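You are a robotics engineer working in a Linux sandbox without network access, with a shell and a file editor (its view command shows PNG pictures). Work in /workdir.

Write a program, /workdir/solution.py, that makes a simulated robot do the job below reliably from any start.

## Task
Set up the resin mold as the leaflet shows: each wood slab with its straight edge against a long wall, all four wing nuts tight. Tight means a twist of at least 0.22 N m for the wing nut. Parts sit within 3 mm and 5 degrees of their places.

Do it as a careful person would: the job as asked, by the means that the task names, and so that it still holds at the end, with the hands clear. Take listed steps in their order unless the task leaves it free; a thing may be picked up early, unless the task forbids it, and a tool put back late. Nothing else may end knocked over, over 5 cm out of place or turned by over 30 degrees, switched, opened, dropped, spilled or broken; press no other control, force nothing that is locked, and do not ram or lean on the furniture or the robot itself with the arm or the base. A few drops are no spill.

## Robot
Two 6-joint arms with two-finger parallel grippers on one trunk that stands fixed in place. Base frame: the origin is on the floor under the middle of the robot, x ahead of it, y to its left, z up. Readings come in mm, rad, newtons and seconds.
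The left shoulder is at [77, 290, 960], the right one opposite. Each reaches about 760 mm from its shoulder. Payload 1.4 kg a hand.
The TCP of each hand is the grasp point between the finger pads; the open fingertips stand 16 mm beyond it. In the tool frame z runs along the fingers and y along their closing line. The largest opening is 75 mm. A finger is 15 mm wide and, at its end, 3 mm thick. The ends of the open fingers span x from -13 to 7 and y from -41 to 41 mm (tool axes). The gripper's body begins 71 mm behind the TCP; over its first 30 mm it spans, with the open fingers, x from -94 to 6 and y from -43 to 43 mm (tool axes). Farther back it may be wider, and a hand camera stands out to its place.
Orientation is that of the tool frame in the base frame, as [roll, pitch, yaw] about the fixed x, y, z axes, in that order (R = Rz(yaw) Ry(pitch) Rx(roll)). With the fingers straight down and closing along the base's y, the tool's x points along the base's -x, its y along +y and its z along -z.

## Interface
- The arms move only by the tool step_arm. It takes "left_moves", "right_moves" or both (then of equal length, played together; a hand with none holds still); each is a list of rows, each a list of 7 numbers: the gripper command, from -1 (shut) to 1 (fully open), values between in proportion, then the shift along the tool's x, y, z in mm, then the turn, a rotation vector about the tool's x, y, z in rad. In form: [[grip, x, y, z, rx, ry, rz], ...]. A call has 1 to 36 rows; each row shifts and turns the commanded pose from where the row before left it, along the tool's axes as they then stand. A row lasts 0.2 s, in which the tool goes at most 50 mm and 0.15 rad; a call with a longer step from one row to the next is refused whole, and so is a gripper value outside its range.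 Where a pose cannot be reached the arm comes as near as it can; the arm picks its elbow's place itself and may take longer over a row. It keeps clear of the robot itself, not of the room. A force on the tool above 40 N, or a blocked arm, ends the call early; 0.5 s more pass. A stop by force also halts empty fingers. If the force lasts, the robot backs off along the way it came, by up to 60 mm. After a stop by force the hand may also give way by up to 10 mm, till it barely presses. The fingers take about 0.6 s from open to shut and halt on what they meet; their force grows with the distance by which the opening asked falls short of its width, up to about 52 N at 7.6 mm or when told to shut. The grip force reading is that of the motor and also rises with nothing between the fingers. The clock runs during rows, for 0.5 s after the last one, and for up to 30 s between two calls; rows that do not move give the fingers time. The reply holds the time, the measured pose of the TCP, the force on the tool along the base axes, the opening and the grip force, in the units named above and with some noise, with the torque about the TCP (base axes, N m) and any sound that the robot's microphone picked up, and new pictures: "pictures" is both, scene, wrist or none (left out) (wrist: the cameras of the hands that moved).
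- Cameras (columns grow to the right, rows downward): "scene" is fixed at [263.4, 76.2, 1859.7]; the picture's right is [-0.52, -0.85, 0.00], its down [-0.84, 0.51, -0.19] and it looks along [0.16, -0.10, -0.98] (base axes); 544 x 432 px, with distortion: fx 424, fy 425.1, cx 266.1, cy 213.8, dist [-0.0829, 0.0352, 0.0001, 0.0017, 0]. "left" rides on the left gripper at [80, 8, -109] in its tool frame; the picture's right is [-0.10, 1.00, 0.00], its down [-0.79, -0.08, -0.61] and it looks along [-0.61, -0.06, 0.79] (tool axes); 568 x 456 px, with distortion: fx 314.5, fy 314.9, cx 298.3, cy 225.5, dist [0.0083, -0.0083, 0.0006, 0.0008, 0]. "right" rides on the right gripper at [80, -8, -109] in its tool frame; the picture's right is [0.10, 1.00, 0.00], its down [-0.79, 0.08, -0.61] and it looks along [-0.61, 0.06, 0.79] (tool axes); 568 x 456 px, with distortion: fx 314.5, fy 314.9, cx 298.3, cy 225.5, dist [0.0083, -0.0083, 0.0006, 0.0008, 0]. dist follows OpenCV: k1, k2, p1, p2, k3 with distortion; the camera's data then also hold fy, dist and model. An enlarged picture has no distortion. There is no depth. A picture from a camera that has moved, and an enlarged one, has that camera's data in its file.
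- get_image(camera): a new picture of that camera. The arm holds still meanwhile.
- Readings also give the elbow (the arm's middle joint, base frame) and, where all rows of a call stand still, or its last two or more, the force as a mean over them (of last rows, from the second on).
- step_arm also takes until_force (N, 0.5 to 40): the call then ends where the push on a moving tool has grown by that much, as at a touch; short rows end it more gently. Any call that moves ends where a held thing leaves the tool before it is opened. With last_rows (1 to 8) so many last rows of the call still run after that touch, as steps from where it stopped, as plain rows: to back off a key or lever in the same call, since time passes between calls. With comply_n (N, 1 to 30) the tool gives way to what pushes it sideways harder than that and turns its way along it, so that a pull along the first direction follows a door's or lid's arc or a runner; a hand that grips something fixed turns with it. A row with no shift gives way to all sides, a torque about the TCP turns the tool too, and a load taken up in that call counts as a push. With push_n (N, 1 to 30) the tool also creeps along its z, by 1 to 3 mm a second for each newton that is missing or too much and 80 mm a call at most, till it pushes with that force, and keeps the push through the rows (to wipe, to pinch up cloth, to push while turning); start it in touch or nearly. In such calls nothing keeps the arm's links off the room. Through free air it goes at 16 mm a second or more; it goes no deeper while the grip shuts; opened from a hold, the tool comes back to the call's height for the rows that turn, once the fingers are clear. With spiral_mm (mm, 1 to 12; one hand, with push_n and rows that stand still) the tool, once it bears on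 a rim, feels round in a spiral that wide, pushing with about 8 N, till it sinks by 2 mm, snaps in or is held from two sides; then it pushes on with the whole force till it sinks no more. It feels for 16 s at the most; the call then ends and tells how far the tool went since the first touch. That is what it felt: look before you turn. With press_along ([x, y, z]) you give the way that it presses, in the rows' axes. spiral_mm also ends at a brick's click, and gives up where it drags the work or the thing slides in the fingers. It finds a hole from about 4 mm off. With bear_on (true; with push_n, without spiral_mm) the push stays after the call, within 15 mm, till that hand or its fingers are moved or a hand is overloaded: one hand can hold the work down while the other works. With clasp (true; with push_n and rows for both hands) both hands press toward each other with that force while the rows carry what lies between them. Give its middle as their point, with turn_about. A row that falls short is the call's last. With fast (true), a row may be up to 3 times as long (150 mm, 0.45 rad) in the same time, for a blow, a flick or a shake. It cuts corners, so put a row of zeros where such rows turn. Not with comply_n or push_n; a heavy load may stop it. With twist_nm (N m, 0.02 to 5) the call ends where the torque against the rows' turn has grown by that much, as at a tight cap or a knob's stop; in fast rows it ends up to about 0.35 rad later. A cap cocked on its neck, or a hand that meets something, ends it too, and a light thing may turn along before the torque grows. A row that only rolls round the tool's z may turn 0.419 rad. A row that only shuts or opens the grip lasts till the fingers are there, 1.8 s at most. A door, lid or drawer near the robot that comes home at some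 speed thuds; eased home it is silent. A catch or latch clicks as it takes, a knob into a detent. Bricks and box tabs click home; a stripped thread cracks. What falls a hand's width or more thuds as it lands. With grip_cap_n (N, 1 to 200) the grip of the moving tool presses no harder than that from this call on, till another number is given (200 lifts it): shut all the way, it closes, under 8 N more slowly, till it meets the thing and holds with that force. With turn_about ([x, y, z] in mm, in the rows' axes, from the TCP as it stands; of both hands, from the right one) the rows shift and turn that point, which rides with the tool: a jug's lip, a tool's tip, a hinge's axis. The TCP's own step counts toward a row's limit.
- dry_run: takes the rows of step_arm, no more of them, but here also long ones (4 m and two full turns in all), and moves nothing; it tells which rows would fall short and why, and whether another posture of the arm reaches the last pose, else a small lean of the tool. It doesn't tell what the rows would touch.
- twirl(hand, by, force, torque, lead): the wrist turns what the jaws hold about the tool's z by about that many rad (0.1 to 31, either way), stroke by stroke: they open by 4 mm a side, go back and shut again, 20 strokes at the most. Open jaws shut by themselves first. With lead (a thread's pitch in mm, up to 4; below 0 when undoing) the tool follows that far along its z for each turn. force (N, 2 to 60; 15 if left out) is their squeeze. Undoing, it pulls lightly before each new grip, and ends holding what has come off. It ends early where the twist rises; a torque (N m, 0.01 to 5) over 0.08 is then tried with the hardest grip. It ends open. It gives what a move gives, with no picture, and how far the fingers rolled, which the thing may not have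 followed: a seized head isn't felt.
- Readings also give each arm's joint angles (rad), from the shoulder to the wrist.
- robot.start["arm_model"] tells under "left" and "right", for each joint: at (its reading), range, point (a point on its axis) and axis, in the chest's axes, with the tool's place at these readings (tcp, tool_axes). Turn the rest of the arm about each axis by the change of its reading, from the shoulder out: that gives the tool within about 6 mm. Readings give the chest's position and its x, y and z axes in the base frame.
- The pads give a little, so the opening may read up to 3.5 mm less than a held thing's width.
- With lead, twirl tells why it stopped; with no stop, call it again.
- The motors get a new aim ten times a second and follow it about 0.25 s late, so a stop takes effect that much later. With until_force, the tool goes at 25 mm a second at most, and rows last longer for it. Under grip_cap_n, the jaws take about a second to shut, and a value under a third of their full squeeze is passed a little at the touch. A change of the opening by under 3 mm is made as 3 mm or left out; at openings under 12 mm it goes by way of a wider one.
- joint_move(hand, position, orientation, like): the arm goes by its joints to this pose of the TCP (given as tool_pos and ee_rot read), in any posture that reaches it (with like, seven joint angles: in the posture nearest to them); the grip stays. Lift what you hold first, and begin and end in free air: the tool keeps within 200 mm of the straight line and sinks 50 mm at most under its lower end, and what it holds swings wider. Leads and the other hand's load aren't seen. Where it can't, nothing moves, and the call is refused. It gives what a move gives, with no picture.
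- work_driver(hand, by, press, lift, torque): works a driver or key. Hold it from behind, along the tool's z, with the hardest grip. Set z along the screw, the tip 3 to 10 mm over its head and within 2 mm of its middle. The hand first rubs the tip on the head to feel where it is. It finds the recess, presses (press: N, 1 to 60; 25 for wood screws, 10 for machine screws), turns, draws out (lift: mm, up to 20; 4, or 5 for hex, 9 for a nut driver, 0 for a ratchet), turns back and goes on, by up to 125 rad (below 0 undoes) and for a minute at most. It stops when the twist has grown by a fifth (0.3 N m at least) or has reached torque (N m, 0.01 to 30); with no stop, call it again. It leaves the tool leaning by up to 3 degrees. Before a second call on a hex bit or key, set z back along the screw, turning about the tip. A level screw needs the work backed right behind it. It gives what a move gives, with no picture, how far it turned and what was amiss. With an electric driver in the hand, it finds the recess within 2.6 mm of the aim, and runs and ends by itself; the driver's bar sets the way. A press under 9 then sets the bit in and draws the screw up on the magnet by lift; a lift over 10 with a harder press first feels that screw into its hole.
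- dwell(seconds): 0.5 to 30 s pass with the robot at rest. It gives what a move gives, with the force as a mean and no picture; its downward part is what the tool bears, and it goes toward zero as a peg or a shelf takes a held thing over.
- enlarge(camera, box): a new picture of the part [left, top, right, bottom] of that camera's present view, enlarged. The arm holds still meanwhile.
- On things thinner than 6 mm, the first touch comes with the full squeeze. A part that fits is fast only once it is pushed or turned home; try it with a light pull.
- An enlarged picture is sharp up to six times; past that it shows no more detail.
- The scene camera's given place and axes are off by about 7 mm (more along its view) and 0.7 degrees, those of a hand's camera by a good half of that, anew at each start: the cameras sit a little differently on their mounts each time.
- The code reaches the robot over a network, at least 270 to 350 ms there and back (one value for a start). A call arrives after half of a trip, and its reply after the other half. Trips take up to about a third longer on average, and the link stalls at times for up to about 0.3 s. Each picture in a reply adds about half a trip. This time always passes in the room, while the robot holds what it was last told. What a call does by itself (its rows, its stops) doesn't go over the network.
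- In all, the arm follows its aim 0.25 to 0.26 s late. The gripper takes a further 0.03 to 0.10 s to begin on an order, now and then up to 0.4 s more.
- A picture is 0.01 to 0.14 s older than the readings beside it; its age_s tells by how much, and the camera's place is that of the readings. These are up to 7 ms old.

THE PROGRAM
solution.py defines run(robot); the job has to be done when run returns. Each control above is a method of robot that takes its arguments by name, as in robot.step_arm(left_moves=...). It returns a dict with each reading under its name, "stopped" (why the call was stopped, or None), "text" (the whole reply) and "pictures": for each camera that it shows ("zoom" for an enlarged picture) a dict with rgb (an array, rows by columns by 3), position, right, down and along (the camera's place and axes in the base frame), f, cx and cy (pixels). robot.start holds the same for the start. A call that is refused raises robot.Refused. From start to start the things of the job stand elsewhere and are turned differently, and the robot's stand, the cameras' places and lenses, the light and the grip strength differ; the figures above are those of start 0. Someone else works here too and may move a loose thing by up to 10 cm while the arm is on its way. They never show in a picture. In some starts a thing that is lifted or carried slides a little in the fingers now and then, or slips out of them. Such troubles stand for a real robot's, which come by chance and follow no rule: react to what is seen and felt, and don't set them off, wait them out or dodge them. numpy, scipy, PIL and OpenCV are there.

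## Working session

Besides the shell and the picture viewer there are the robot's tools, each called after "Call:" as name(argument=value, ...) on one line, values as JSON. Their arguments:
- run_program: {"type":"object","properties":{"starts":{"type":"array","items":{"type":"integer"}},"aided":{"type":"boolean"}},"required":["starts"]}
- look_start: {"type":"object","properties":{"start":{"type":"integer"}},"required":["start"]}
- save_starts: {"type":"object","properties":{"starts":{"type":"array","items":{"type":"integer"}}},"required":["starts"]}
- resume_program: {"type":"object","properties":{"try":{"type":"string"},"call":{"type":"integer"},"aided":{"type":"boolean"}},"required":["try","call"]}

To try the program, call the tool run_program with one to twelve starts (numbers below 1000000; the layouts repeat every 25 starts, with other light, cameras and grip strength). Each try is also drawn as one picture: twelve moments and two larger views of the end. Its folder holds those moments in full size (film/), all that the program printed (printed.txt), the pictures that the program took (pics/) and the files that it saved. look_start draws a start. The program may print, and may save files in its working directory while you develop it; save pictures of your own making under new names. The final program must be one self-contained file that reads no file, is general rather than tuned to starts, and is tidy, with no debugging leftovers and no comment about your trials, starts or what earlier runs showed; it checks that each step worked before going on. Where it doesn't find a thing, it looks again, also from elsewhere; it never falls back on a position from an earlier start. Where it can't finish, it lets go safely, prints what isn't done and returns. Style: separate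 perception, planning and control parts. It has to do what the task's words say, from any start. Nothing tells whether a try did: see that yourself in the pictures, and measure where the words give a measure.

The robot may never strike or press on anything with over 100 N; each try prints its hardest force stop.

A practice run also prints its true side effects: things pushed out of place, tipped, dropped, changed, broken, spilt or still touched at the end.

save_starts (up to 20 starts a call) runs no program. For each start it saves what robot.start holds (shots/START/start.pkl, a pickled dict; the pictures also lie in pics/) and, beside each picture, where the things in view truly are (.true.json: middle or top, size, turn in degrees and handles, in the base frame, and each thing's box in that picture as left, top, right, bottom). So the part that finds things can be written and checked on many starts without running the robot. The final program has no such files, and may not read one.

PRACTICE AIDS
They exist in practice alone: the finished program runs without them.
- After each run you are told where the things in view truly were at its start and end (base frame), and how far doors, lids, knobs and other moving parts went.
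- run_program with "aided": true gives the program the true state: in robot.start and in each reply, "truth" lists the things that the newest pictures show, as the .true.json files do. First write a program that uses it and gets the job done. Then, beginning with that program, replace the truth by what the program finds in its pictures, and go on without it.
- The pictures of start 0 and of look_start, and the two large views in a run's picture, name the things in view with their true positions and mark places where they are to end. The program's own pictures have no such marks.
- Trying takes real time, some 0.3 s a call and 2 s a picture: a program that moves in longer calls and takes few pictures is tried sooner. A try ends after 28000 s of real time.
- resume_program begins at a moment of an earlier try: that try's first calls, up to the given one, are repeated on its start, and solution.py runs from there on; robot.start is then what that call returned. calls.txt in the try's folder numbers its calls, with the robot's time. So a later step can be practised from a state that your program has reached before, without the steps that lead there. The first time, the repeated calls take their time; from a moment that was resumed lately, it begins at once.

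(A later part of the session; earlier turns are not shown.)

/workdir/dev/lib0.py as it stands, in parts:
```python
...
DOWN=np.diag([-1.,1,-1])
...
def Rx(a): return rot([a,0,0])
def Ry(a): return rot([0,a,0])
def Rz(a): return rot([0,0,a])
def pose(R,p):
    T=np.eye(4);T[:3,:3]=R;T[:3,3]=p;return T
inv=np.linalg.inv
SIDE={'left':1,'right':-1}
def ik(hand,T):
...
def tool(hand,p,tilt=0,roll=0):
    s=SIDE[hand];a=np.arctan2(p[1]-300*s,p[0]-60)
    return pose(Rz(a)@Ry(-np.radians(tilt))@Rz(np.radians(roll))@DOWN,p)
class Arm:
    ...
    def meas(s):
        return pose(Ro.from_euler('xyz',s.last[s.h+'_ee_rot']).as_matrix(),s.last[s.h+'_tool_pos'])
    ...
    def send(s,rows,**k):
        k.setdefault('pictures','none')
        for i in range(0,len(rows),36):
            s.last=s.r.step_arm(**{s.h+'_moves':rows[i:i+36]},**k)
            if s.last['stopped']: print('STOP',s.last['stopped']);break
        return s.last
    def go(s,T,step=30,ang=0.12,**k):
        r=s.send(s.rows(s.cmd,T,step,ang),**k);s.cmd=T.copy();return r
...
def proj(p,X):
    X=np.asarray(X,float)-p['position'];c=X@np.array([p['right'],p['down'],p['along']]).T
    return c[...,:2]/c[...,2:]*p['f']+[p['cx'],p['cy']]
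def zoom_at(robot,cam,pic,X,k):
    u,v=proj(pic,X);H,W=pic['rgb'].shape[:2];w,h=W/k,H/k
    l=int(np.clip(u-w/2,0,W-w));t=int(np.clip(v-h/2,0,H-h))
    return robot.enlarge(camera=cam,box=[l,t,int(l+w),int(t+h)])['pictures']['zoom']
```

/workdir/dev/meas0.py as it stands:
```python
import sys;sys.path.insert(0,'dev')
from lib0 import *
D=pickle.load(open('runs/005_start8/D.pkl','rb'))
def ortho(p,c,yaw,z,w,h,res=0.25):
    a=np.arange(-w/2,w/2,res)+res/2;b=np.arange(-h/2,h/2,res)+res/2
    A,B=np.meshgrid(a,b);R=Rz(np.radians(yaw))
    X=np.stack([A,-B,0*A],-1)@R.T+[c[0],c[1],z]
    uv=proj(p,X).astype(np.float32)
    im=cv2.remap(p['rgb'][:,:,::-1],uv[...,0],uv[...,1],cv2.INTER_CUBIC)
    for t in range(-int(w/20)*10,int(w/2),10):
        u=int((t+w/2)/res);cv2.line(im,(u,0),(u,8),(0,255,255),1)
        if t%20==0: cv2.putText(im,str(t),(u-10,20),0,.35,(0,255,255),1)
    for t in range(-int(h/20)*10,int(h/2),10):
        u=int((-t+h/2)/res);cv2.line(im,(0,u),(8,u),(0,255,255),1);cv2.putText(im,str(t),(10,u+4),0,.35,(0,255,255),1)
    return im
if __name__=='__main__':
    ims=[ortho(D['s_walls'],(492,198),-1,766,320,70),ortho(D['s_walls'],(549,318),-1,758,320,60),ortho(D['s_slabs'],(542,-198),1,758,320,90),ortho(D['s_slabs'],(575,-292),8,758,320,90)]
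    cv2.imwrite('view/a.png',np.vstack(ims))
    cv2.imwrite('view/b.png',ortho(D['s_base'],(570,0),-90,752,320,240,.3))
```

View /workdir/view/a.png

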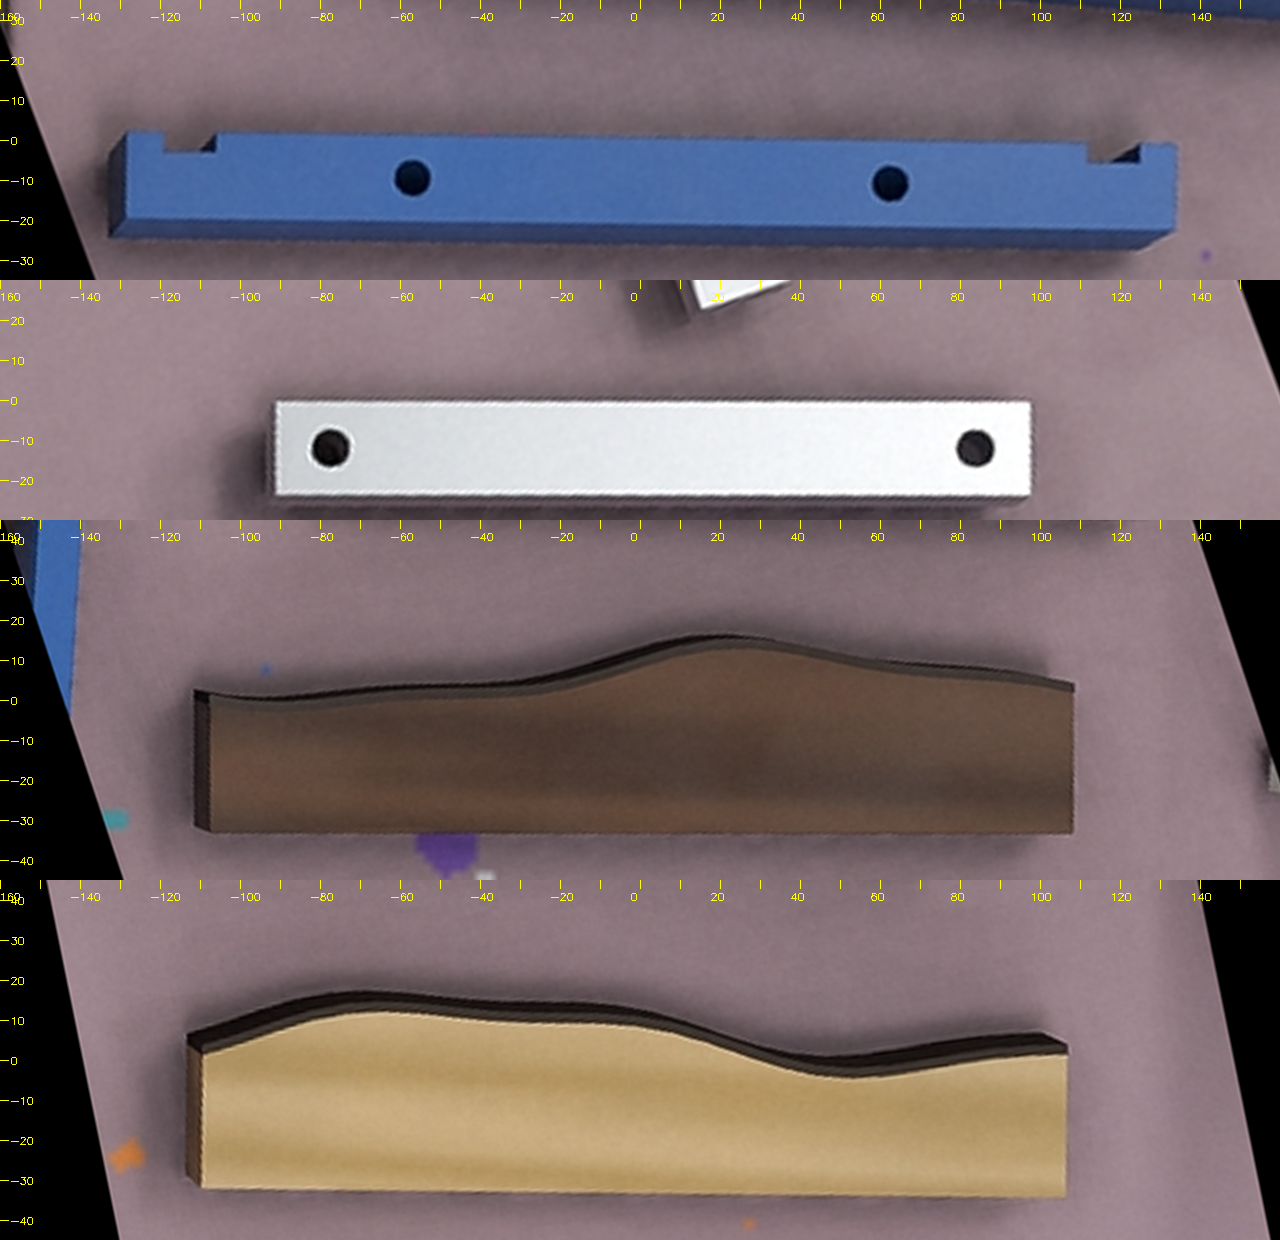

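```bash
cd /workdir; cat > dev/meas1.py <<'E'
import sys;sys.path.insert(0,'dev')
from meas0 import *
def plane(p,O,U,V,a0,a1,b0,b1,res,gain=1,step=10):
    a=np.arange(a0,a1,res)+res/2;b=np.arange(b0,b1,res)+res/2
    A,B=np.meshgrid(a,b);X=O+A[...,None]*U+B[...,None]*V
    uv=proj(p,X).astype(np.float32)
    im=cv2.remap(p['rgb'][:,:,::-1],uv[...,0],uv[...,1],cv2.INTER_CUBIC)
    im=(255*(im/255.)**(1/gain)).astype(np.uint8)
    for t in range(int(a0),int(a1),step):
        u=int((t-a0)/res);im[::4,u]=(0,255,255);cv2.putText(im,str(t),(u+1,12),0,.35,(0,255,255),1)
    for t in range(int(b0),int(b1),step):
        u=int((t-b0)/res);im[u,::4]=(0,255,255);cv2.putText(im,str(t),(1,u+11),0,.35,(0,255,255),1)
    return im
if __name__=='__main__':
    ims=[]
    for n,s in [('r_open',-1),('r_open',1),('l_wall',1)]:
        p=D[n];T=p['tool']
        ims.append(plane(p,T[:3,3]+s*37.45*T[:3,1],T[:3,0],T[:3,2],-80,40,-90,40,.22,1.8))
    cv2.imwrite('view/a.png',np.hstack(ims))
    for n in ['r_open','l_wall','r_base','l_bar']:
        p=D[n];C=pose(np.array([p['right'],p['down'],p['along']]).T,p['position']);X=inv(p['tool'])@C;print(X[:3,3],np.round(X[:3,:3].T,4).tolist())
E
python3 dev/meas1.py
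```

```text
[  79.94   -8.01 -110.53] [[0.097, 0.9953, 0.0016], [-0.7869, 0.0777, -0.6121], [-0.6093, 0.0581, 0.7908]]
[  80.26    7.32 -109.87] [[-0.0985, 0.995, 0.0018], [-0.7862, -0.0767, -0.6131], [-0.6099, -0.0617, 0.79]]
[  79.68   -7.28 -110.17] [[0.0993, 0.9951, 0.0002], [-0.7889, 0.0787, -0.6094], [-0.6065, 0.0603, 0.7929]]
[  80.23    8.1  -110.21] [[-0.0977, 0.9952, 0.0022], [-0.7877, -0.076, -0.6113], [-0.6082, -0.0614, 0.7914]]
```

View /workdir/view/a.png

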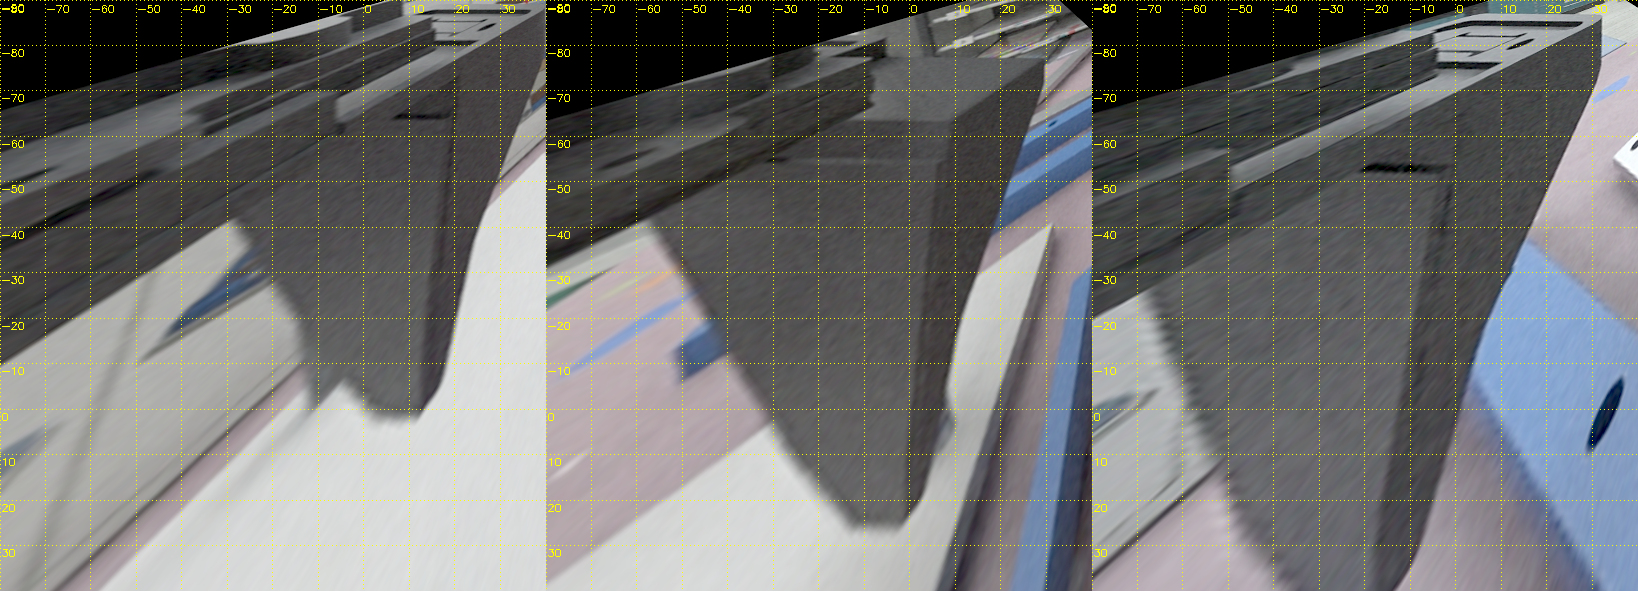

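```bash
cd /workdir; cat >> dev/lib0.py <<'E'
def fk(hand,q):
    s=SIDE[hand];A=Rz(-s*q[0]);psi=q[1]+q[3]+q[4]
    R=A@Ry(psi-np.pi)@Rx(s*(q[5]-np.pi/2))@Rz(s*q[6])@DOWN
    c=A@(np.array([20,0,0])+Ry(q[1])@[0,0,264]+Ry(q[1]+q[3])@[-60,0,245]+Ry(psi)@[0,0,74])
    return pose(R,c+[60,300*s,960]+R@[44,0,166.3])
def goq(A,q,step=30,ang=.12,**k):
    q0=ik(A.h,A.cmd)[0];n=1
    while True:
        Ts=[A.cmd]+[fk(A.h,q0+(q-q0)*(i+1)/n) for i in range(n)]
        rows=[A.rows(a,b,step,ang) for a,b in zip(Ts,Ts[1:])]
        if all(len(r)==1 for r in rows): break
        n+=1
    A.send([r[0] for r in rows],**k);A.cmd=Ts[-1]
E
cat > dev/e3.py <<'E'
def run(robot):
    t0=time.time();LOG=[]
    L=Arm(robot,'left');R=Arm(robot,'right')
    goq(R,ik('right',tool('right',[260,-470,1000]))[0])
    A=L;q0=ik('left',tool('left',[470,150,860],5,30))[0]
    def st(q,tag,**k):
        goq(A,q,**k);LOG.append((tag,q.copy(),ik(A.h,A.meas())[0],np.array(A.last[A.h+'_joint angles']),A.last[A.h+'_wrist_force'],A.last[A.h+'_ft_torque']))
    st(q0,'start')
    m=np.array([1,1,0,1,1,1,1.]);q=q0.copy()
    for sg,n in [(1,10),(-1,14),(1,12)]:
        for i in range(n):
            q=q+sg*m*[.002,.002,0,.002,.004,.004,.004];st(q,'stair')
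    for amp in [.01,.02,.04,.08]:
        for sg in [-1,1,-1,1]:
            q=q+sg*m*amp*[1,1,0,-1,1,1,1];st(q,'amp%g'%amp)
    for amp in [.04]:
        for sg in [-1,1,-1,1]:
            q=q+sg*m*amp*[1,1,0,-1,1,1,1];st(q,'slow%g'%amp,step=3)
    pickle.dump(LOG,open('log.pkl','wb'));print(time.time()-t0)
E
cat dev/lib0.py dev/e3.py > solution.py
```

```text
(no output)
```

Call:
run_program(starts=[8,3,19])

```text
start 8: the program ran to its end; ended at 68 s after 58 calls; force stops 0; side effects: none; picture: runs/006_start8/film.png
truly, at the start (base frame, mm): long mold wall middle [492.0, 198.0, 753.0], turned -1.0 degrees; short mold wall middle [434.0, -3.0, 753.0], turned 179.0 degrees; walnut slab middle [542.0, -198.0, 749.0], turned 1.0 degrees; clamp bar middle [549.0, 318.0, 749.0], turned -91.0 degrees; long mold wall middle [564.0, 262.0, 753.0], turned -5.0 degrees; short mold wall middle [394.0, -123.0, 753.0], turned -2.0 degrees; maple slab middle [575.0, -292.0, 749.0], turned 8.0 degrees; clamp bar middle [544.0, 446.0, 749.0], turned 18.0 degrees; wing nut middle [530.0, -460.0, 750.0], turned 112.0 degrees; wing nut middle [633.0, -379.0, 750.0], turned 16.0 degrees; wing nut middle [600.0, -444.0, 750.0], turned 93.0 degrees; wing nut middle [766.0, -436.0, 750.0], turned -67.0 degrees
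truly, at the end (base frame, mm): long mold wall middle [492.0, 198.0, 753.0], turned -1.0 degrees; short mold wall middle [434.0, -3.0, 753.0], turned 179.0 degrees; walnut slab middle [542.0, -198.0, 749.0], turned 1.0 degrees; clamp bar middle [549.0, 318.0, 749.0], turned -91.0 degrees; long mold wall middle [564.0, 262.0, 753.0], turned -5.0 degrees; short mold wall middle [394.0, -123.0, 753.0], turned -2.0 degrees; maple slab middle [575.0, -292.0, 749.0], turned 8.0 degrees; clamp bar middle [544.0, 446.0, 749.0], turned 18.0 degrees; wing nut middle [530.0, -460.0, 750.0], turned 112.0 degrees; wing nut middle [633.0, -379.0, 750.0], turned 16.0 degrees; wing nut middle [600.0, -444.0, 750.0], turned 93.0 degrees; wing nut middle [766.0, -436.0, 750.0], turned -67.0 degrees; mold base middle [570.0, 0.0, 772.0], turned -90.0 degrees; mold leaflet middle [804.0, 0.0, 873.0], turned -91.0 degrees
37.82418084144592

start 3: the program ran to its end; ended at 72 s after 58 calls; force stops 0; side effects: none; picture: runs/006_start3/film.png
truly, at the start (base frame, mm): long mold wall middle [510.0, 288.0, 753.0], turned -3.0 degrees; short mold wall middle [390.0, 180.0, 753.0], turned 156.0 degrees; walnut slab middle [572.0, -106.0, 749.0], turned 1.0 degrees; clamp bar middle [495.0, 410.0, 749.0], turned -78.0 degrees; long mold wall middle [592.0, 339.0, 753.0], turned -178.0 degrees; short mold wall middle [393.0, -35.0, 753.0], turned 24.0 degrees; maple slab middle [478.0, -180.0, 749.0], turned 3.0 degrees; clamp bar middle [623.0, 556.0, 749.0], turned -70.0 degrees; wing nut middle [378.0, -272.0, 750.0], turned -79.0 degrees; wing nut middle [485.0, -332.0, 750.0], turned 52.0 degrees; wing nut middle [615.0, -331.0, 750.0], turned 86.0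 degrees; wing nut middle [699.0, -241.0, 750.0], turned -97.0 degrees
truly, at the end (base frame, mm): long mold wall middle [510.0, 288.0, 753.0], turned -3.0 degrees; short mold wall middle [390.0, 180.0, 753.0], turned 156.0 degrees; walnut slab middle [572.0, -106.0, 749.0], turned 1.0 degrees; clamp bar middle [495.0, 410.0, 749.0], turned -78.0 degrees; long mold wall middle [592.0, 339.0, 753.0], turned -178.0 degrees; short mold wall middle [393.0, -35.0, 753.0], turned 24.0 degrees; maple slab middle [478.0, -180.0, 749.0], turned 3.0 degrees; clamp bar middle [623.0, 556.0, 749.0], turned -70.0 degrees; wing nut middle [378.0, -272.0, 750.0], turned -79.0 degrees; wing nut middle [485.0, -332.0, 750.0], turned 52.0 degrees; wing nut middle [615.0, -331.0, 750.0], turned 86.0 degrees; wing nut middle [699.0, -241.0, 750.0], turned -97.0 degrees; mold base middle [570.0, 100.0, 772.0], turned -90.0 degrees; mold leaflet middle [822.0, 83.0, 873.0], turned -90.0 degrees
38.08121371269226

start 19: the program ran to its end; ended at 72 s after 58 calls; force stops 0; side effects: none; picture: runs/006_start19/film.png
truly, at the start (base frame, mm): long mold wall middle [524.0, 210.0, 753.0], turned -2.0 degrees; short mold wall middle [362.0, 83.0, 753.0], turned 3.0 degrees; walnut slab middle [472.0, -211.0, 749.0], turned 0.0 degrees; clamp bar middle [515.0, 325.0, 749.0], turned -93.0 degrees; long mold wall middle [555.0, 266.0, 753.0], turned 3.0 degrees; short mold wall middle [392.0, -96.0, 753.0], turned 5.0 degrees; maple slab middle [596.0, -311.0, 749.0], turned -2.0 degrees; clamp bar middle [690.0, 446.0, 749.0], turned -36.0 degrees; wing nut middle [502.0, -479.0, 750.0], turned -162.0 degrees; wing nut middle [563.0, -395.0, 750.0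], turned 35.0 degrees; wing nut middle [712.0, -373.0, 750.0], turned 12.0 degrees; wing nut middle [642.0, -403.0, 750.0], turned -150.0 degrees
truly, at the end (base frame, mm): long mold wall middle [524.0, 210.0, 753.0], turned -2.0 degrees; short mold wall middle [362.0, 83.0, 753.0], turned 3.0 degrees; walnut slab middle [472.0, -211.0, 749.0], turned 0.0 degrees; clamp bar middle [515.0, 325.0, 749.0], turned -93.0 degrees; long mold wall middle [555.0, 266.0, 753.0], turned 3.0 degrees; short mold wall middle [392.0, -96.0, 753.0], turned 5.0 degrees; maple slab middle [596.0, -311.0, 749.0], turned -2.0 degrees; clamp bar middle [690.0, 446.0, 749.0], turned -36.0 degrees; wing nut middle [502.0, -479.0, 750.0], turned -162.0 degrees; wing nut middle [563.0, -395.0, 750.0], turned 35.0 degrees; wing nut middle [712.0, -373.0, 750.0], turned 12.0 degrees; wing nut middle [642.0, -403.0, 750.0], turned -150.0 degrees; mold base middle [570.0, 0.0, 772.0], turned -90.0 degrees; mold leaflet middle [817.0, -2.0, 873.0], turned -91.0 degrees
38.061119079589844
```

```bash
cd /workdir; python3 - <<'E'
import pickle,glob,numpy as np
np.set_printoptions(precision=1,suppress=True,linewidth=200)
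Ls=[pickle.load(open(f,'rb')) for f in sorted(glob.glob('runs/00[6-8]*/log.pkl'))]
J=[0,1,3,4,5,6]
for rows in zip(*Ls):
    print('%-8s'%rows[0][0],' | '.join(' '.join('%5.1f'%v for v in 1000*(r[1]-r[2])[J]) for r in rows))
E
```

```text
start      1.8   7.2   0.4 -10.8   2.0   5.6 |  -1.4  23.3 -33.4   9.5  -3.5   9.6 |   6.1  11.0 -10.6  -3.6   2.4   9.9
stair      1.6   6.4   7.5  -6.5   4.3   5.5 |   0.0  14.0 -16.8   4.9   2.8   8.8 |   5.9   9.9  -2.8   2.1   3.4   5.9
stair      2.2  10.4   5.1   0.3   4.0   2.2 |   0.8  16.3 -16.2   9.5   1.2   9.6 |   3.0   9.8  -2.7   5.2   2.0   8.9
stair      3.8   4.4   7.2  -7.1   5.8   7.2 |   1.8  17.0 -15.0   5.2   2.3   9.4 |   3.6  10.5  -1.7   5.6   0.5   4.4
stair      1.3   5.1  11.4  -4.1   4.7   1.8 |   3.9   9.4  -3.2  -2.2   3.9   7.1 |   4.5   9.9  -0.2  -1.2   6.1   7.9
stair     -0.7   8.1   4.2  -1.1   0.0   5.6 |   3.9  12.9  -7.7   9.4   8.7  10.2 |   4.0   9.8   0.4   0.3   4.8   2.3
stair      1.6  10.6   4.2   2.2   6.0   4.8 |   3.9  11.8  -2.9   5.1   9.0   8.1 |   3.8  12.1   2.0   2.0   4.3   6.1
stair      3.1   9.7   5.3  -2.6   7.8   9.0 |   2.4  14.0  -4.7   7.8   3.8   3.5 |   4.4  10.8   0.9   3.4   6.4  10.4
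stair      4.2  10.9  -5.8   4.7   4.6   7.0 |   4.4  12.8  -4.0   8.3   7.6   7.3 |   4.5  10.7  -2.0   0.6   5.9   5.2
stair      3.5  10.7  -3.2   2.9   5.7  10.1 |   2.7   6.2  -1.2  -1.4   3.7   8.2 |   1.6  10.8  -2.6   3.9   4.6   6.2
stair      4.2  12.4  -1.7   4.3   7.9   6.7 |   3.2   9.1  -1.4   4.7   7.1   6.7 |   1.1   9.9  -1.0   3.0   2.5   1.5
stair      1.3   7.9  -1.6  -2.0   3.1   1.8 |   2.4   8.9 -12.9  11.5   4.8   2.9 |   1.0   4.2   1.2   3.2   0.6  -1.5
stair      0.1   5.3  -2.1  -5.9   0.8  -2.4 |  -0.1   6.3 -14.6   6.8  -1.0  -1.6 |  -1.7   3.2  -1.5  -1.9  -2.9  -2.2
stair      0.3   3.1   0.9  -6.1  -2.1  -1.0 |   1.4   3.0 -10.8   5.8   0.1  -2.9 |  -0.9   0.5  -2.7  -5.3  -1.4  -2.4
stair     -1.6  -0.3   3.9  -9.7  -7.2  -6.9 |  -2.3   2.7 -15.8   3.9  -4.3  -5.6 |  -1.5  -0.9  -2.2  -4.2  -5.3  -4.7
stair     -3.5  -1.3   0.4  -1.7  -6.8  -4.5 |  -2.2  -1.9 -12.2   3.6  -4.6  -3.4 |  -4.9  -4.1   1.6  -2.7  -5.2  -1.0
stair     -4.1  -4.1   5.2  -9.0 -10.0  -8.1 |  -3.7  -1.9 -16.6   3.8  -5.9  -3.8 |  -4.5  -4.2  -0.2  -4.6  -5.7  -4.5
stair     -2.8  -6.8   5.6  -9.8  -4.8  -4.6 |  -4.8  -5.7  -2.9  -3.8  -9.9  -8.7 |  -4.0  -6.1  -3.9   0.4  -4.6  -7.8
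stair     -3.9  -7.0   0.8  -6.9  -6.4  -9.6 |  -1.6  -6.3  -6.5   1.7  -2.4  -2.3 |  -4.4  -9.6   0.3  -1.4  -3.8  -3.1
stair     -4.8  -9.6   0.2  -9.7  -6.5  -7.5 |  -3.1  -8.1  -9.1   0.8  -5.6  -6.7 |  -2.1 -10.2  -3.0   0.4  -5.0  -3.7
stair     -4.3  -9.8  -6.4   2.2  -6.7  -4.7 |  -4.6 -10.7   4.0  -9.2  -8.1  -5.1 |  -1.8 -11.6  -4.6  -2.3  -4.1  -0.4
stair     -2.8 -11.5  -5.0  -0.1  -4.6  -9.2 |  -0.7 -12.2   0.8  -7.4  -2.0  -5.1 |  -4.3 -12.5  -6.2  -0.2  -8.7  -4.6
stair     -3.9 -14.3  -0.9  -0.4  -5.9  -6.0 |  -2.8 -14.7   1.2  -4.8  -6.6  -4.0 |  -4.4 -11.9  -5.4   3.4  -6.4  -1.4
stair     -5.7 -16.0   2.5  -6.6 -11.5  -7.7 |  -5.1 -15.3  -0.1  -0.2  -9.2  -6.0 |  -3.5 -15.1   6.8  -7.7  -5.4  -4.4
stair     -4.1 -18.9   3.3  -8.0  -6.0  -5.1 |  -4.1 -16.7  -2.0  -4.9  -4.0  -8.2 |  -3.0 -15.0   2.9  -9.8  -4.2  -1.0
stair     -2.6 -14.8   2.3  -0.5  -3.4  -1.5 |  -2.4 -12.4  -2.3   0.9  -1.0  -4.4 |  -1.9 -12.0   2.9  -3.0  -1.1   3.2
stair      0.1 -11.2   0.7   2.0   2.5   3.0 |  -0.6  -9.7  -1.2   4.2   3.6   0.4 |   0.0  -9.9  -3.1   2.3  -0.0  -0.1
stair      0.9  -9.7   3.5  -1.9   4.4   3.6 |  -1.6 -10.2   4.3  -3.9   0.8   3.1 |  -0.2  -9.0  -0.7   5.2   0.3   2.8
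stair     -0.3  -6.2  -4.2   6.4   4.5   3.4 |  -0.4  -6.4   2.6  -2.1   0.8   1.3 |   2.1  -8.5   3.0  -0.5   1.2   6.8
stair      2.1  -6.7   1.5  -6.5   8.3   1.3 |   2.2  -4.6  -0.9   5.8   5.7   5.8 |   1.0  -5.4   2.1  -0.5   2.3   6.5
stair      3.4  -3.6   1.9  -1.2   9.7   6.7 |   2.6  -3.5   0.7  -8.2   2.6   5.9 |   2.8  -2.1   3.2   3.9   2.9   1.5
stair      2.8  -2.5   5.4  -0.1   6.4   1.2 |   4.7  -0.2   1.8   0.4   7.4  10.0 |   2.0  -0.6   5.9  -8.4   1.8   5.3
stair      4.7   1.7   0.6   3.2  11.0   6.9 |   4.6   0.9   4.8  -1.7   8.4   6.8 |   4.4   1.0   2.4  -0.2   6.8   9.6
stair      3.7   2.2   6.4  -3.3  10.2   9.8 |   4.1   1.4   8.0  -0.7   5.8   4.3 |   4.6   3.0  -1.7   3.9   3.4   6.8
stair      5.9   2.4  12.0  -7.4  10.5   6.8 |   3.2   4.8   6.2  -0.1   9.5   7.3 |   2.1   3.8   1.4   0.1   3.2   3.1
stair      2.9   4.3  12.4  -1.6   6.2   5.9 |   1.5   5.2   4.6  -0.7   3.6   2.4 |   2.4   5.3   2.0  -2.3   2.4   6.2
stair      3.6   9.3  -2.8   1.6   5.6   9.3 |   3.4   8.7   0.2   0.5   8.2   6.1 |   2.3   5.0   4.3  -6.0   3.4   1.9
amp0.01   -3.1  -2.3   9.9 -11.7  -2.1  -0.4 |  -1.0  -0.6   0.6   1.3  -0.5  -0.3 |  -4.9  -7.1   2.6  -2.4  -2.9  -1.3
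amp0.01    3.2   8.1  -2.0  -1.2   6.1   7.9 |   2.2   7.0  -3.7  -0.8   6.1   4.8 |   2.1   2.4   1.0  -3.6   3.2   7.7
amp0.01   -2.6  -1.4   3.7  -0.6  -1.7  -1.8 |  -2.5  -0.2  -5.3   5.0   0.4  -3.7 |  -2.7  -6.6  11.8 -12.9  -2.4  -0.1
amp0.01    2.3   7.2  -5.4   4.4   4.3   7.0 |   2.2   4.1   0.2  -2.3   5.2   2.8 |   1.7   3.4   2.2  -5.0   2.7   6.2
amp0.02   -6.6 -12.7  14.7 -10.2  -3.4  -4.8 |  -5.1 -11.8   7.5  -3.6  -4.8  -5.4 |  -8.4 -15.2   5.1  -3.0 -10.1  -3.7
amp0.02    4.1   7.2  -6.0   0.5   4.4   6.7 |   5.1   3.7   0.2  -6.0   1.8   2.6 |   4.2   5.3 -10.9   3.6   4.1   6.8
amp0.02   -9.2 -11.5  12.0 -10.0  -9.8  -6.4 |  -5.3 -11.9   1.6   2.4  -4.9  -8.6 |  -6.8 -13.1   3.4  -1.9  -7.4  -6.1
amp0.02    2.1   2.7   4.7  -5.8   4.5   7.7 |   4.1   5.4 -12.7   3.8   1.4   1.6 |   1.8   6.7 -11.8   3.4   0.4   2.4
amp0.04   -6.6 -24.3  14.5 -10.5  -5.5  -9.8 |  -2.8 -14.4  -0.8   2.8  -4.8  -1.9 |  -5.2 -20.9  11.2  -8.0  -4.4  -4.4
amp0.04    4.1  14.1 -10.9   4.3   4.7   6.8 |   6.1  13.2  -6.9   4.9   5.1   9.9 |   2.9  13.2  -0.0  -0.0   2.5   3.7
amp0.04   -3.7 -18.1   7.4  -2.5  -6.7  -4.8 |  -2.5 -20.9   1.7   0.6  -3.9  -1.8 |  -6.3 -23.0  11.1 -10.7  -5.3  -3.5
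amp0.04    4.3  13.9  -4.2   1.5   7.2   7.0 |   5.6  16.7 -10.1   7.4   2.1   3.5 |   3.6  14.6  -9.1   5.1   1.9   8.4
amp0.08   -3.2 -22.6  13.9  -9.2  -8.2  -4.3 |  -0.3 -21.1   8.2  -6.6  -4.1  -2.6 |  -2.5 -17.2   2.9  -4.1  -4.8  -5.8
amp0.08    2.5  20.1 -17.0  11.6   5.3   7.3 |   3.2  24.1 -21.9  14.2   2.2   9.1 |   2.2  16.0  -8.2   9.5   3.9   7.1
amp0.08   -2.7 -17.5   2.5   3.0  -9.9  -4.7 |   4.0 -15.7  -8.5   5.5  -2.3  -2.4 |  -3.1 -16.4   3.1  -2.5  -5.9  -4.3
amp0.08    1.5   9.9  -1.5  -3.2   4.7   6.2 |   7.3  20.7 -20.3  14.2   9.2  12.2 |  -0.2  10.0   0.1   1.1   1.3   4.5
slow0.04  -3.0 -15.3   3.9  -6.2  -4.4  -4.2 |  -2.0 -13.4  -2.3   1.7  -4.1  -6.1 |  -4.4 -16.0   3.9  -2.9  -5.9  -5.6
slow0.04   4.5   9.5  -5.7   2.9   9.6   5.2 |   5.2  17.0 -12.3   7.3  12.8  10.0 |   5.0  17.5 -15.9  11.4   6.4  10.8
slow0.04  -4.4 -19.4   9.7  -8.4  -7.6  -5.5 |  -4.6 -12.3   2.2  -4.0  -8.8 -10.6 |  -4.5 -12.1  -3.4   1.9  -7.7  -6.6
slow0.04   4.5  14.7 -10.4   6.2  10.2   9.3 |   2.1  15.2 -12.2   7.1   5.4   4.9 |   1.2  14.8  -7.7   5.6   1.8   7.0
```

```bash
cd /workdir; python3 - <<'E'
import pickle,glob,numpy as np,sys
sys.path.insert(0,'dev');from lib0 import *
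np.set_printoptions(precision=1,suppress=True,linewidth=200)
L=pickle.load(open('runs/006_start3/log.pkl','rb'))
J=[0,1,3,4,5,6];q0=L[0][1]
f=lambda v:' '.join('%6.1f'%x for x in v)
for r in L[:37]:
    print(f(1000*(r[1]-q0)[J]),'|',f(1000*(r[3]-q0)[J]),'|',f(1000*(r[2]-r[3])[J]),'|',f((fk('left',r[2])-fk('left',r[1]))[:3,3]))
E
```

```text
   0.0    0.0    0.0    0.0    0.0    0.0 |    1.1  -24.2   32.9   -9.1    2.4  -10.0 |    0.3    0.9    0.6   -0.4    1.1    0.4 |   -4.9    1.9    1.7
   2.0    2.0    2.0    4.0    4.0    4.0 |    2.1  -13.2   21.9   -4.1    2.4   -5.0 |   -0.1    1.2   -3.0    3.2   -1.2    0.2 |   -2.4    0.6    1.9
   4.0    4.0    4.0    8.0    8.0    8.0 |    2.1  -13.2   21.9   -2.1    7.4   -1.0 |    1.2    0.9   -1.6    0.6   -0.6   -0.6 |   -0.7    0.8    2.9
   6.0    6.0    6.0   12.0   12.0   12.0 |    4.1  -10.2   18.9    7.9    9.4    2.0 |    0.1   -0.8    2.1   -1.1    0.3    0.6 |   -1.2    1.2    3.5
   8.0    8.0    8.0   16.0   16.0   16.0 |    4.1   -1.2   11.9   18.9   11.4    9.0 |    0.1   -0.2   -0.6   -0.7    0.7   -0.1 |   -0.2    1.4    3.3
  10.0   10.0   10.0   20.0   20.0   20.0 |    6.1   -3.2   16.9   11.9   11.4   11.0 |    0.1    0.3    0.9   -1.4   -0.1   -1.2 |    1.4    0.2    3.5
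  12.0   12.0   12.0   24.0   24.0   24.0 |    8.1    0.8   14.9   18.9   14.4   16.0 |    0.0   -0.6    0.0   -0.0    0.6   -0.1 |    1.6   -0.0    4.2
  14.0   14.0   14.0   28.0   28.0   28.0 |   11.1   -1.2   18.9   20.9   25.4   25.0 |    0.6    1.2   -0.2   -0.7   -1.1   -0.5 |    2.0   -0.1    4.5
  16.0   16.0   16.0   32.0   32.0   32.0 |   11.1    2.8   21.9   21.9   25.4   25.0 |    0.6    0.4   -1.8    1.8   -1.0   -0.3 |    2.3    0.2    4.2
  18.0   18.0   18.0   36.0   36.0   36.0 |   15.1   10.8   18.9   35.9   32.4   27.0 |    0.3    1.0    0.3    1.5   -0.1    0.8 |    0.1    0.8    2.3
  20.0   20.0   20.0   40.0   40.0   40.0 |   16.1   10.8   20.9   35.9   33.4   34.0 |    0.7    0.1    0.6   -0.6   -0.5   -0.7 |    1.7   -0.1    3.3
  18.0   18.0   18.0   36.0   36.0   36.0 |   16.1   10.8   27.9   25.9   32.4   32.0 |   -0.4   -1.8    3.1   -1.4   -1.1    1.1 |    0.0    0.3    0.5
  16.0   16.0   16.0   32.0   32.0   32.0 |   16.1   10.8   27.9   27.9   32.4   34.0 |    0.1   -1.1    2.7   -2.7    0.6   -0.4 |   -1.8    0.7   -0.8
  14.0   14.0   14.0   28.0   28.0   28.0 |   13.1   10.8   23.9   21.9   28.4   32.0 |   -0.5    0.2    1.0    0.3   -0.5   -1.1 |   -1.2    0.9   -1.3
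  12.0   12.0   12.0   24.0   24.0   24.0 |   15.1   10.8   23.9   21.9   28.4   30.0 |   -0.8   -1.5    3.9   -1.8   -0.0   -0.4 |   -3.3    0.6   -2.5
  10.0   10.0   10.0   20.0   20.0   20.0 |   13.1   10.8   23.9   14.9   25.4   25.0 |   -0.8    1.1   -1.7    1.5   -0.7   -1.6 |   -2.8    0.6   -3.6
   8.0    8.0    8.0   16.0   16.0   16.0 |   11.1   10.8   21.9   13.9   23.4   20.0 |    0.6   -0.9    2.7   -1.7   -1.4   -0.3 |   -4.2    0.6   -4.6
   6.0    6.0    6.0   12.0   12.0   12.0 |   11.1   10.8    7.9   14.9   21.4   20.0 |   -0.3    0.9    1.1    0.9    0.5    0.7 |   -2.4   -0.0   -3.1
   4.0    4.0    4.0    8.0    8.0    8.0 |    6.1   10.8    7.9    6.9   11.4   11.0 |   -0.4   -0.5    2.6   -0.6   -1.0   -0.7 |   -2.1    0.3   -4.1
   2.0    2.0    2.0    4.0    4.0    4.0 |    6.1   10.8    7.9    4.9   11.4   11.0 |   -1.0   -0.8    3.3   -1.7   -1.8   -0.3 |   -3.3    0.3   -5.5
   0.0    0.0    0.0    0.0    0.0   -0.0 |    4.1   10.8   -4.1    7.9    9.4    6.0 |    0.6   -0.1    0.1    1.3   -1.3   -0.9 |   -2.3   -0.2   -3.5
  -2.0   -2.0   -2.0   -4.0   -4.0   -4.0 |   -0.9   10.8   -4.1    4.9   -0.6    2.0 |   -0.4   -0.6    1.4   -1.6   -1.4   -0.9 |   -2.6    0.7   -4.8
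  -4.0   -4.0   -4.0   -8.0   -8.0   -8.0 |   -0.9    9.8   -4.1   -4.1   -0.6   -3.0 |   -0.3    0.9   -1.0    0.9   -0.8   -1.0 |   -2.3    0.4   -5.9
  -6.0   -6.0   -6.0  -12.0  -12.0  -12.0 |   -0.9    7.8   -4.1  -13.1   -2.6   -8.0 |    0.1    1.5   -1.7    1.3   -0.2    2.0 |   -1.8   -0.5   -6.7
  -8.0   -8.0   -8.0  -16.0  -16.0  -16.0 |   -4.9    7.8   -5.1  -11.1  -13.6   -8.0 |    1.1    0.9   -0.9   -0.0    1.7    0.2 |   -3.6   -0.4   -7.5
  -6.0   -6.0   -6.0  -12.0  -12.0  -12.0 |   -2.9    7.8   -5.1  -13.1  -11.6   -8.0 |   -0.6   -1.4    1.4    0.2    0.6    0.4 |   -1.9   -0.6   -5.8
  -4.0   -4.0   -4.0   -8.0   -8.0   -8.0 |   -2.9    5.8   -4.1  -11.1  -11.6   -8.0 |   -0.5   -0.2    1.4   -1.1    0.1   -0.4 |   -0.6   -0.7   -4.3
  -2.0   -2.0   -2.0   -4.0   -4.0   -4.0 |   -0.9    7.8   -5.1   -0.1   -6.6   -8.0 |    0.6    0.4   -1.1    0.0    1.8    0.9 |   -1.0   -0.4   -3.2
   0.0    0.0    0.0    0.0    0.0   -0.0 |   -0.9    7.8   -4.1    2.9   -2.6   -3.0 |    1.3   -1.4    1.5   -0.8    1.9    1.7 |   -0.5   -0.1   -2.0
   2.0    2.0    2.0    4.0    4.0    4.0 |   -0.9    5.8    2.9   -0.1   -2.6   -3.0 |    0.8    0.8    0.1   -1.7    0.9    1.2 |    0.6    0.0   -2.1
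   4.0    4.0    4.0    8.0    8.0    8.0 |    1.1    7.8    2.9   16.9    4.4    2.0 |    0.3   -0.3    0.5   -0.7    1.1    0.1 |   -1.8    1.6   -1.0
   6.0    6.0    6.0   12.0   12.0   12.0 |    1.1    7.8    2.9   11.9    4.4    2.0 |    0.3   -1.6    1.4   -0.3    0.2   -0.0 |    0.8    1.0    0.4
   8.0    8.0    8.0   16.0   16.0   16.0 |    2.1    7.8    2.9   16.9    7.4    9.0 |    1.3   -0.7    0.3    0.8    0.3    0.2 |    1.2    0.5    1.7
  10.0   10.0   10.0   20.0   20.0   20.0 |    6.1    7.8    2.9   20.9   14.4   16.0 |   -0.1    0.8   -0.9   -0.2   -0.2   -0.3 |    2.5    0.2    2.5
  12.0   12.0   12.0   24.0   24.0   24.0 |    9.1    7.8    4.9   23.9   14.4   16.0 |   -0.3   -0.6    0.9    0.2    0.1    0.7 |    2.1   -0.6    3.5
  14.0   14.0   14.0   28.0   28.0   28.0 |   13.1    7.8    9.9   27.9   23.4   25.0 |   -0.5    1.0   -0.5    0.8    1.1    0.6 |    1.6   -0.4    3.2
  16.0   16.0   16.0   32.0   32.0   32.0 |   13.1    7.8   14.9   30.9   23.4   25.0 |   -0.4   -0.5    0.9    0.6    0.5    0.9 |    1.1   -0.0    3.7
```

```bash
cd /workdir; cat > dev/e4.py <<'E'
def run(robot):
    D=[];rng=np.random.default_rng(int(robot.start['pictures']['scene']['f']*10))
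    L=Arm(robot,'left');R=Arm(robot,'right')
    def keep(n,p,A=None):
        d=dict(p);d['name']=n;d['rgb']=cv2.imencode('.png',p['rgb'])[1]
        if A: d.update(hand=A.h,tool=A.meas(),cmd=A.cmd.copy(),q=A.last[A.h+'_joint angles'],w=A.last[A.h+'_grip_width'])
        D.append(d)
    def shot(A,n):
        A.send([[A.g,0,0,0,0,0,0]],pictures='wrist');p=A.last['pictures'][A.h];keep(n,p,A);return p
    park=lambda A: goq(A,ik(A.h,tool(A.h,[110,SIDE[A.h]*540,1000]))[0])
    park(L);park(R)
    sc=robot.get_image(camera='scene')['pictures']['scene'];keep('scene',sc)
    th=robot.start['truth'];th=th['things'] if isinstance(th,dict) else th
    y0=np.mean([t['centre'][1] for t in th if t['name']=='short mold wall'])
    x0=np.mean([t['centre'][0] for t in th if t['name']=='short mold wall'])+170
    for y in (-380,-190,0,190,400):
        keep('tile',zoom_at(robot,'scene',sc,[x0-20,y0+y,750],2.6))
    for A in (L,R):
        s=SIDE[A.h]
        goq(A,ik(A.h,tool(A.h,[x0-130,y0+s*60,930],15))[0])
        p=shot(A,'first')
        T=A.meas()
        for k in (-1,1): keep('tip',zoom_at(robot,A.h,p,T[:3,3]+T[:3,:3]@[0,k*40,5],3),A)
        n=0
        while n<14:
            P=[rng.uniform(x0-220,x0-30),y0+s*rng.uniform(-80,330),rng.uniform(840,900)]
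            q,d=ik(A.h,tool(A.h,P,rng.uniform(-8,25),rng.uniform(-105,105)))
            if d>505 or abs(q[4])>1.5 or abs(q[6])>2: continue
            C=fk(A.h,q)@[80,0,-109,1]
            if C[2]<900: continue
            up=A.cmd.copy();up[2,3]=max(up[2,3],890);A.go(up)
            T=fk(A.h,q);T[2,3]+=30
            goq(A,ik(A.h,T)[0]);goq(A,q)
            if n==7: A.g=-.4
            shot(A,'view');n+=1
        up=A.cmd.copy();up[2,3]=900;A.go(up)
        park(A)
    pickle.dump(D,open('D.pkl','wb'))
E
cat dev/lib0.py dev/e4.py > solution.py
```

```text
(no output)
```

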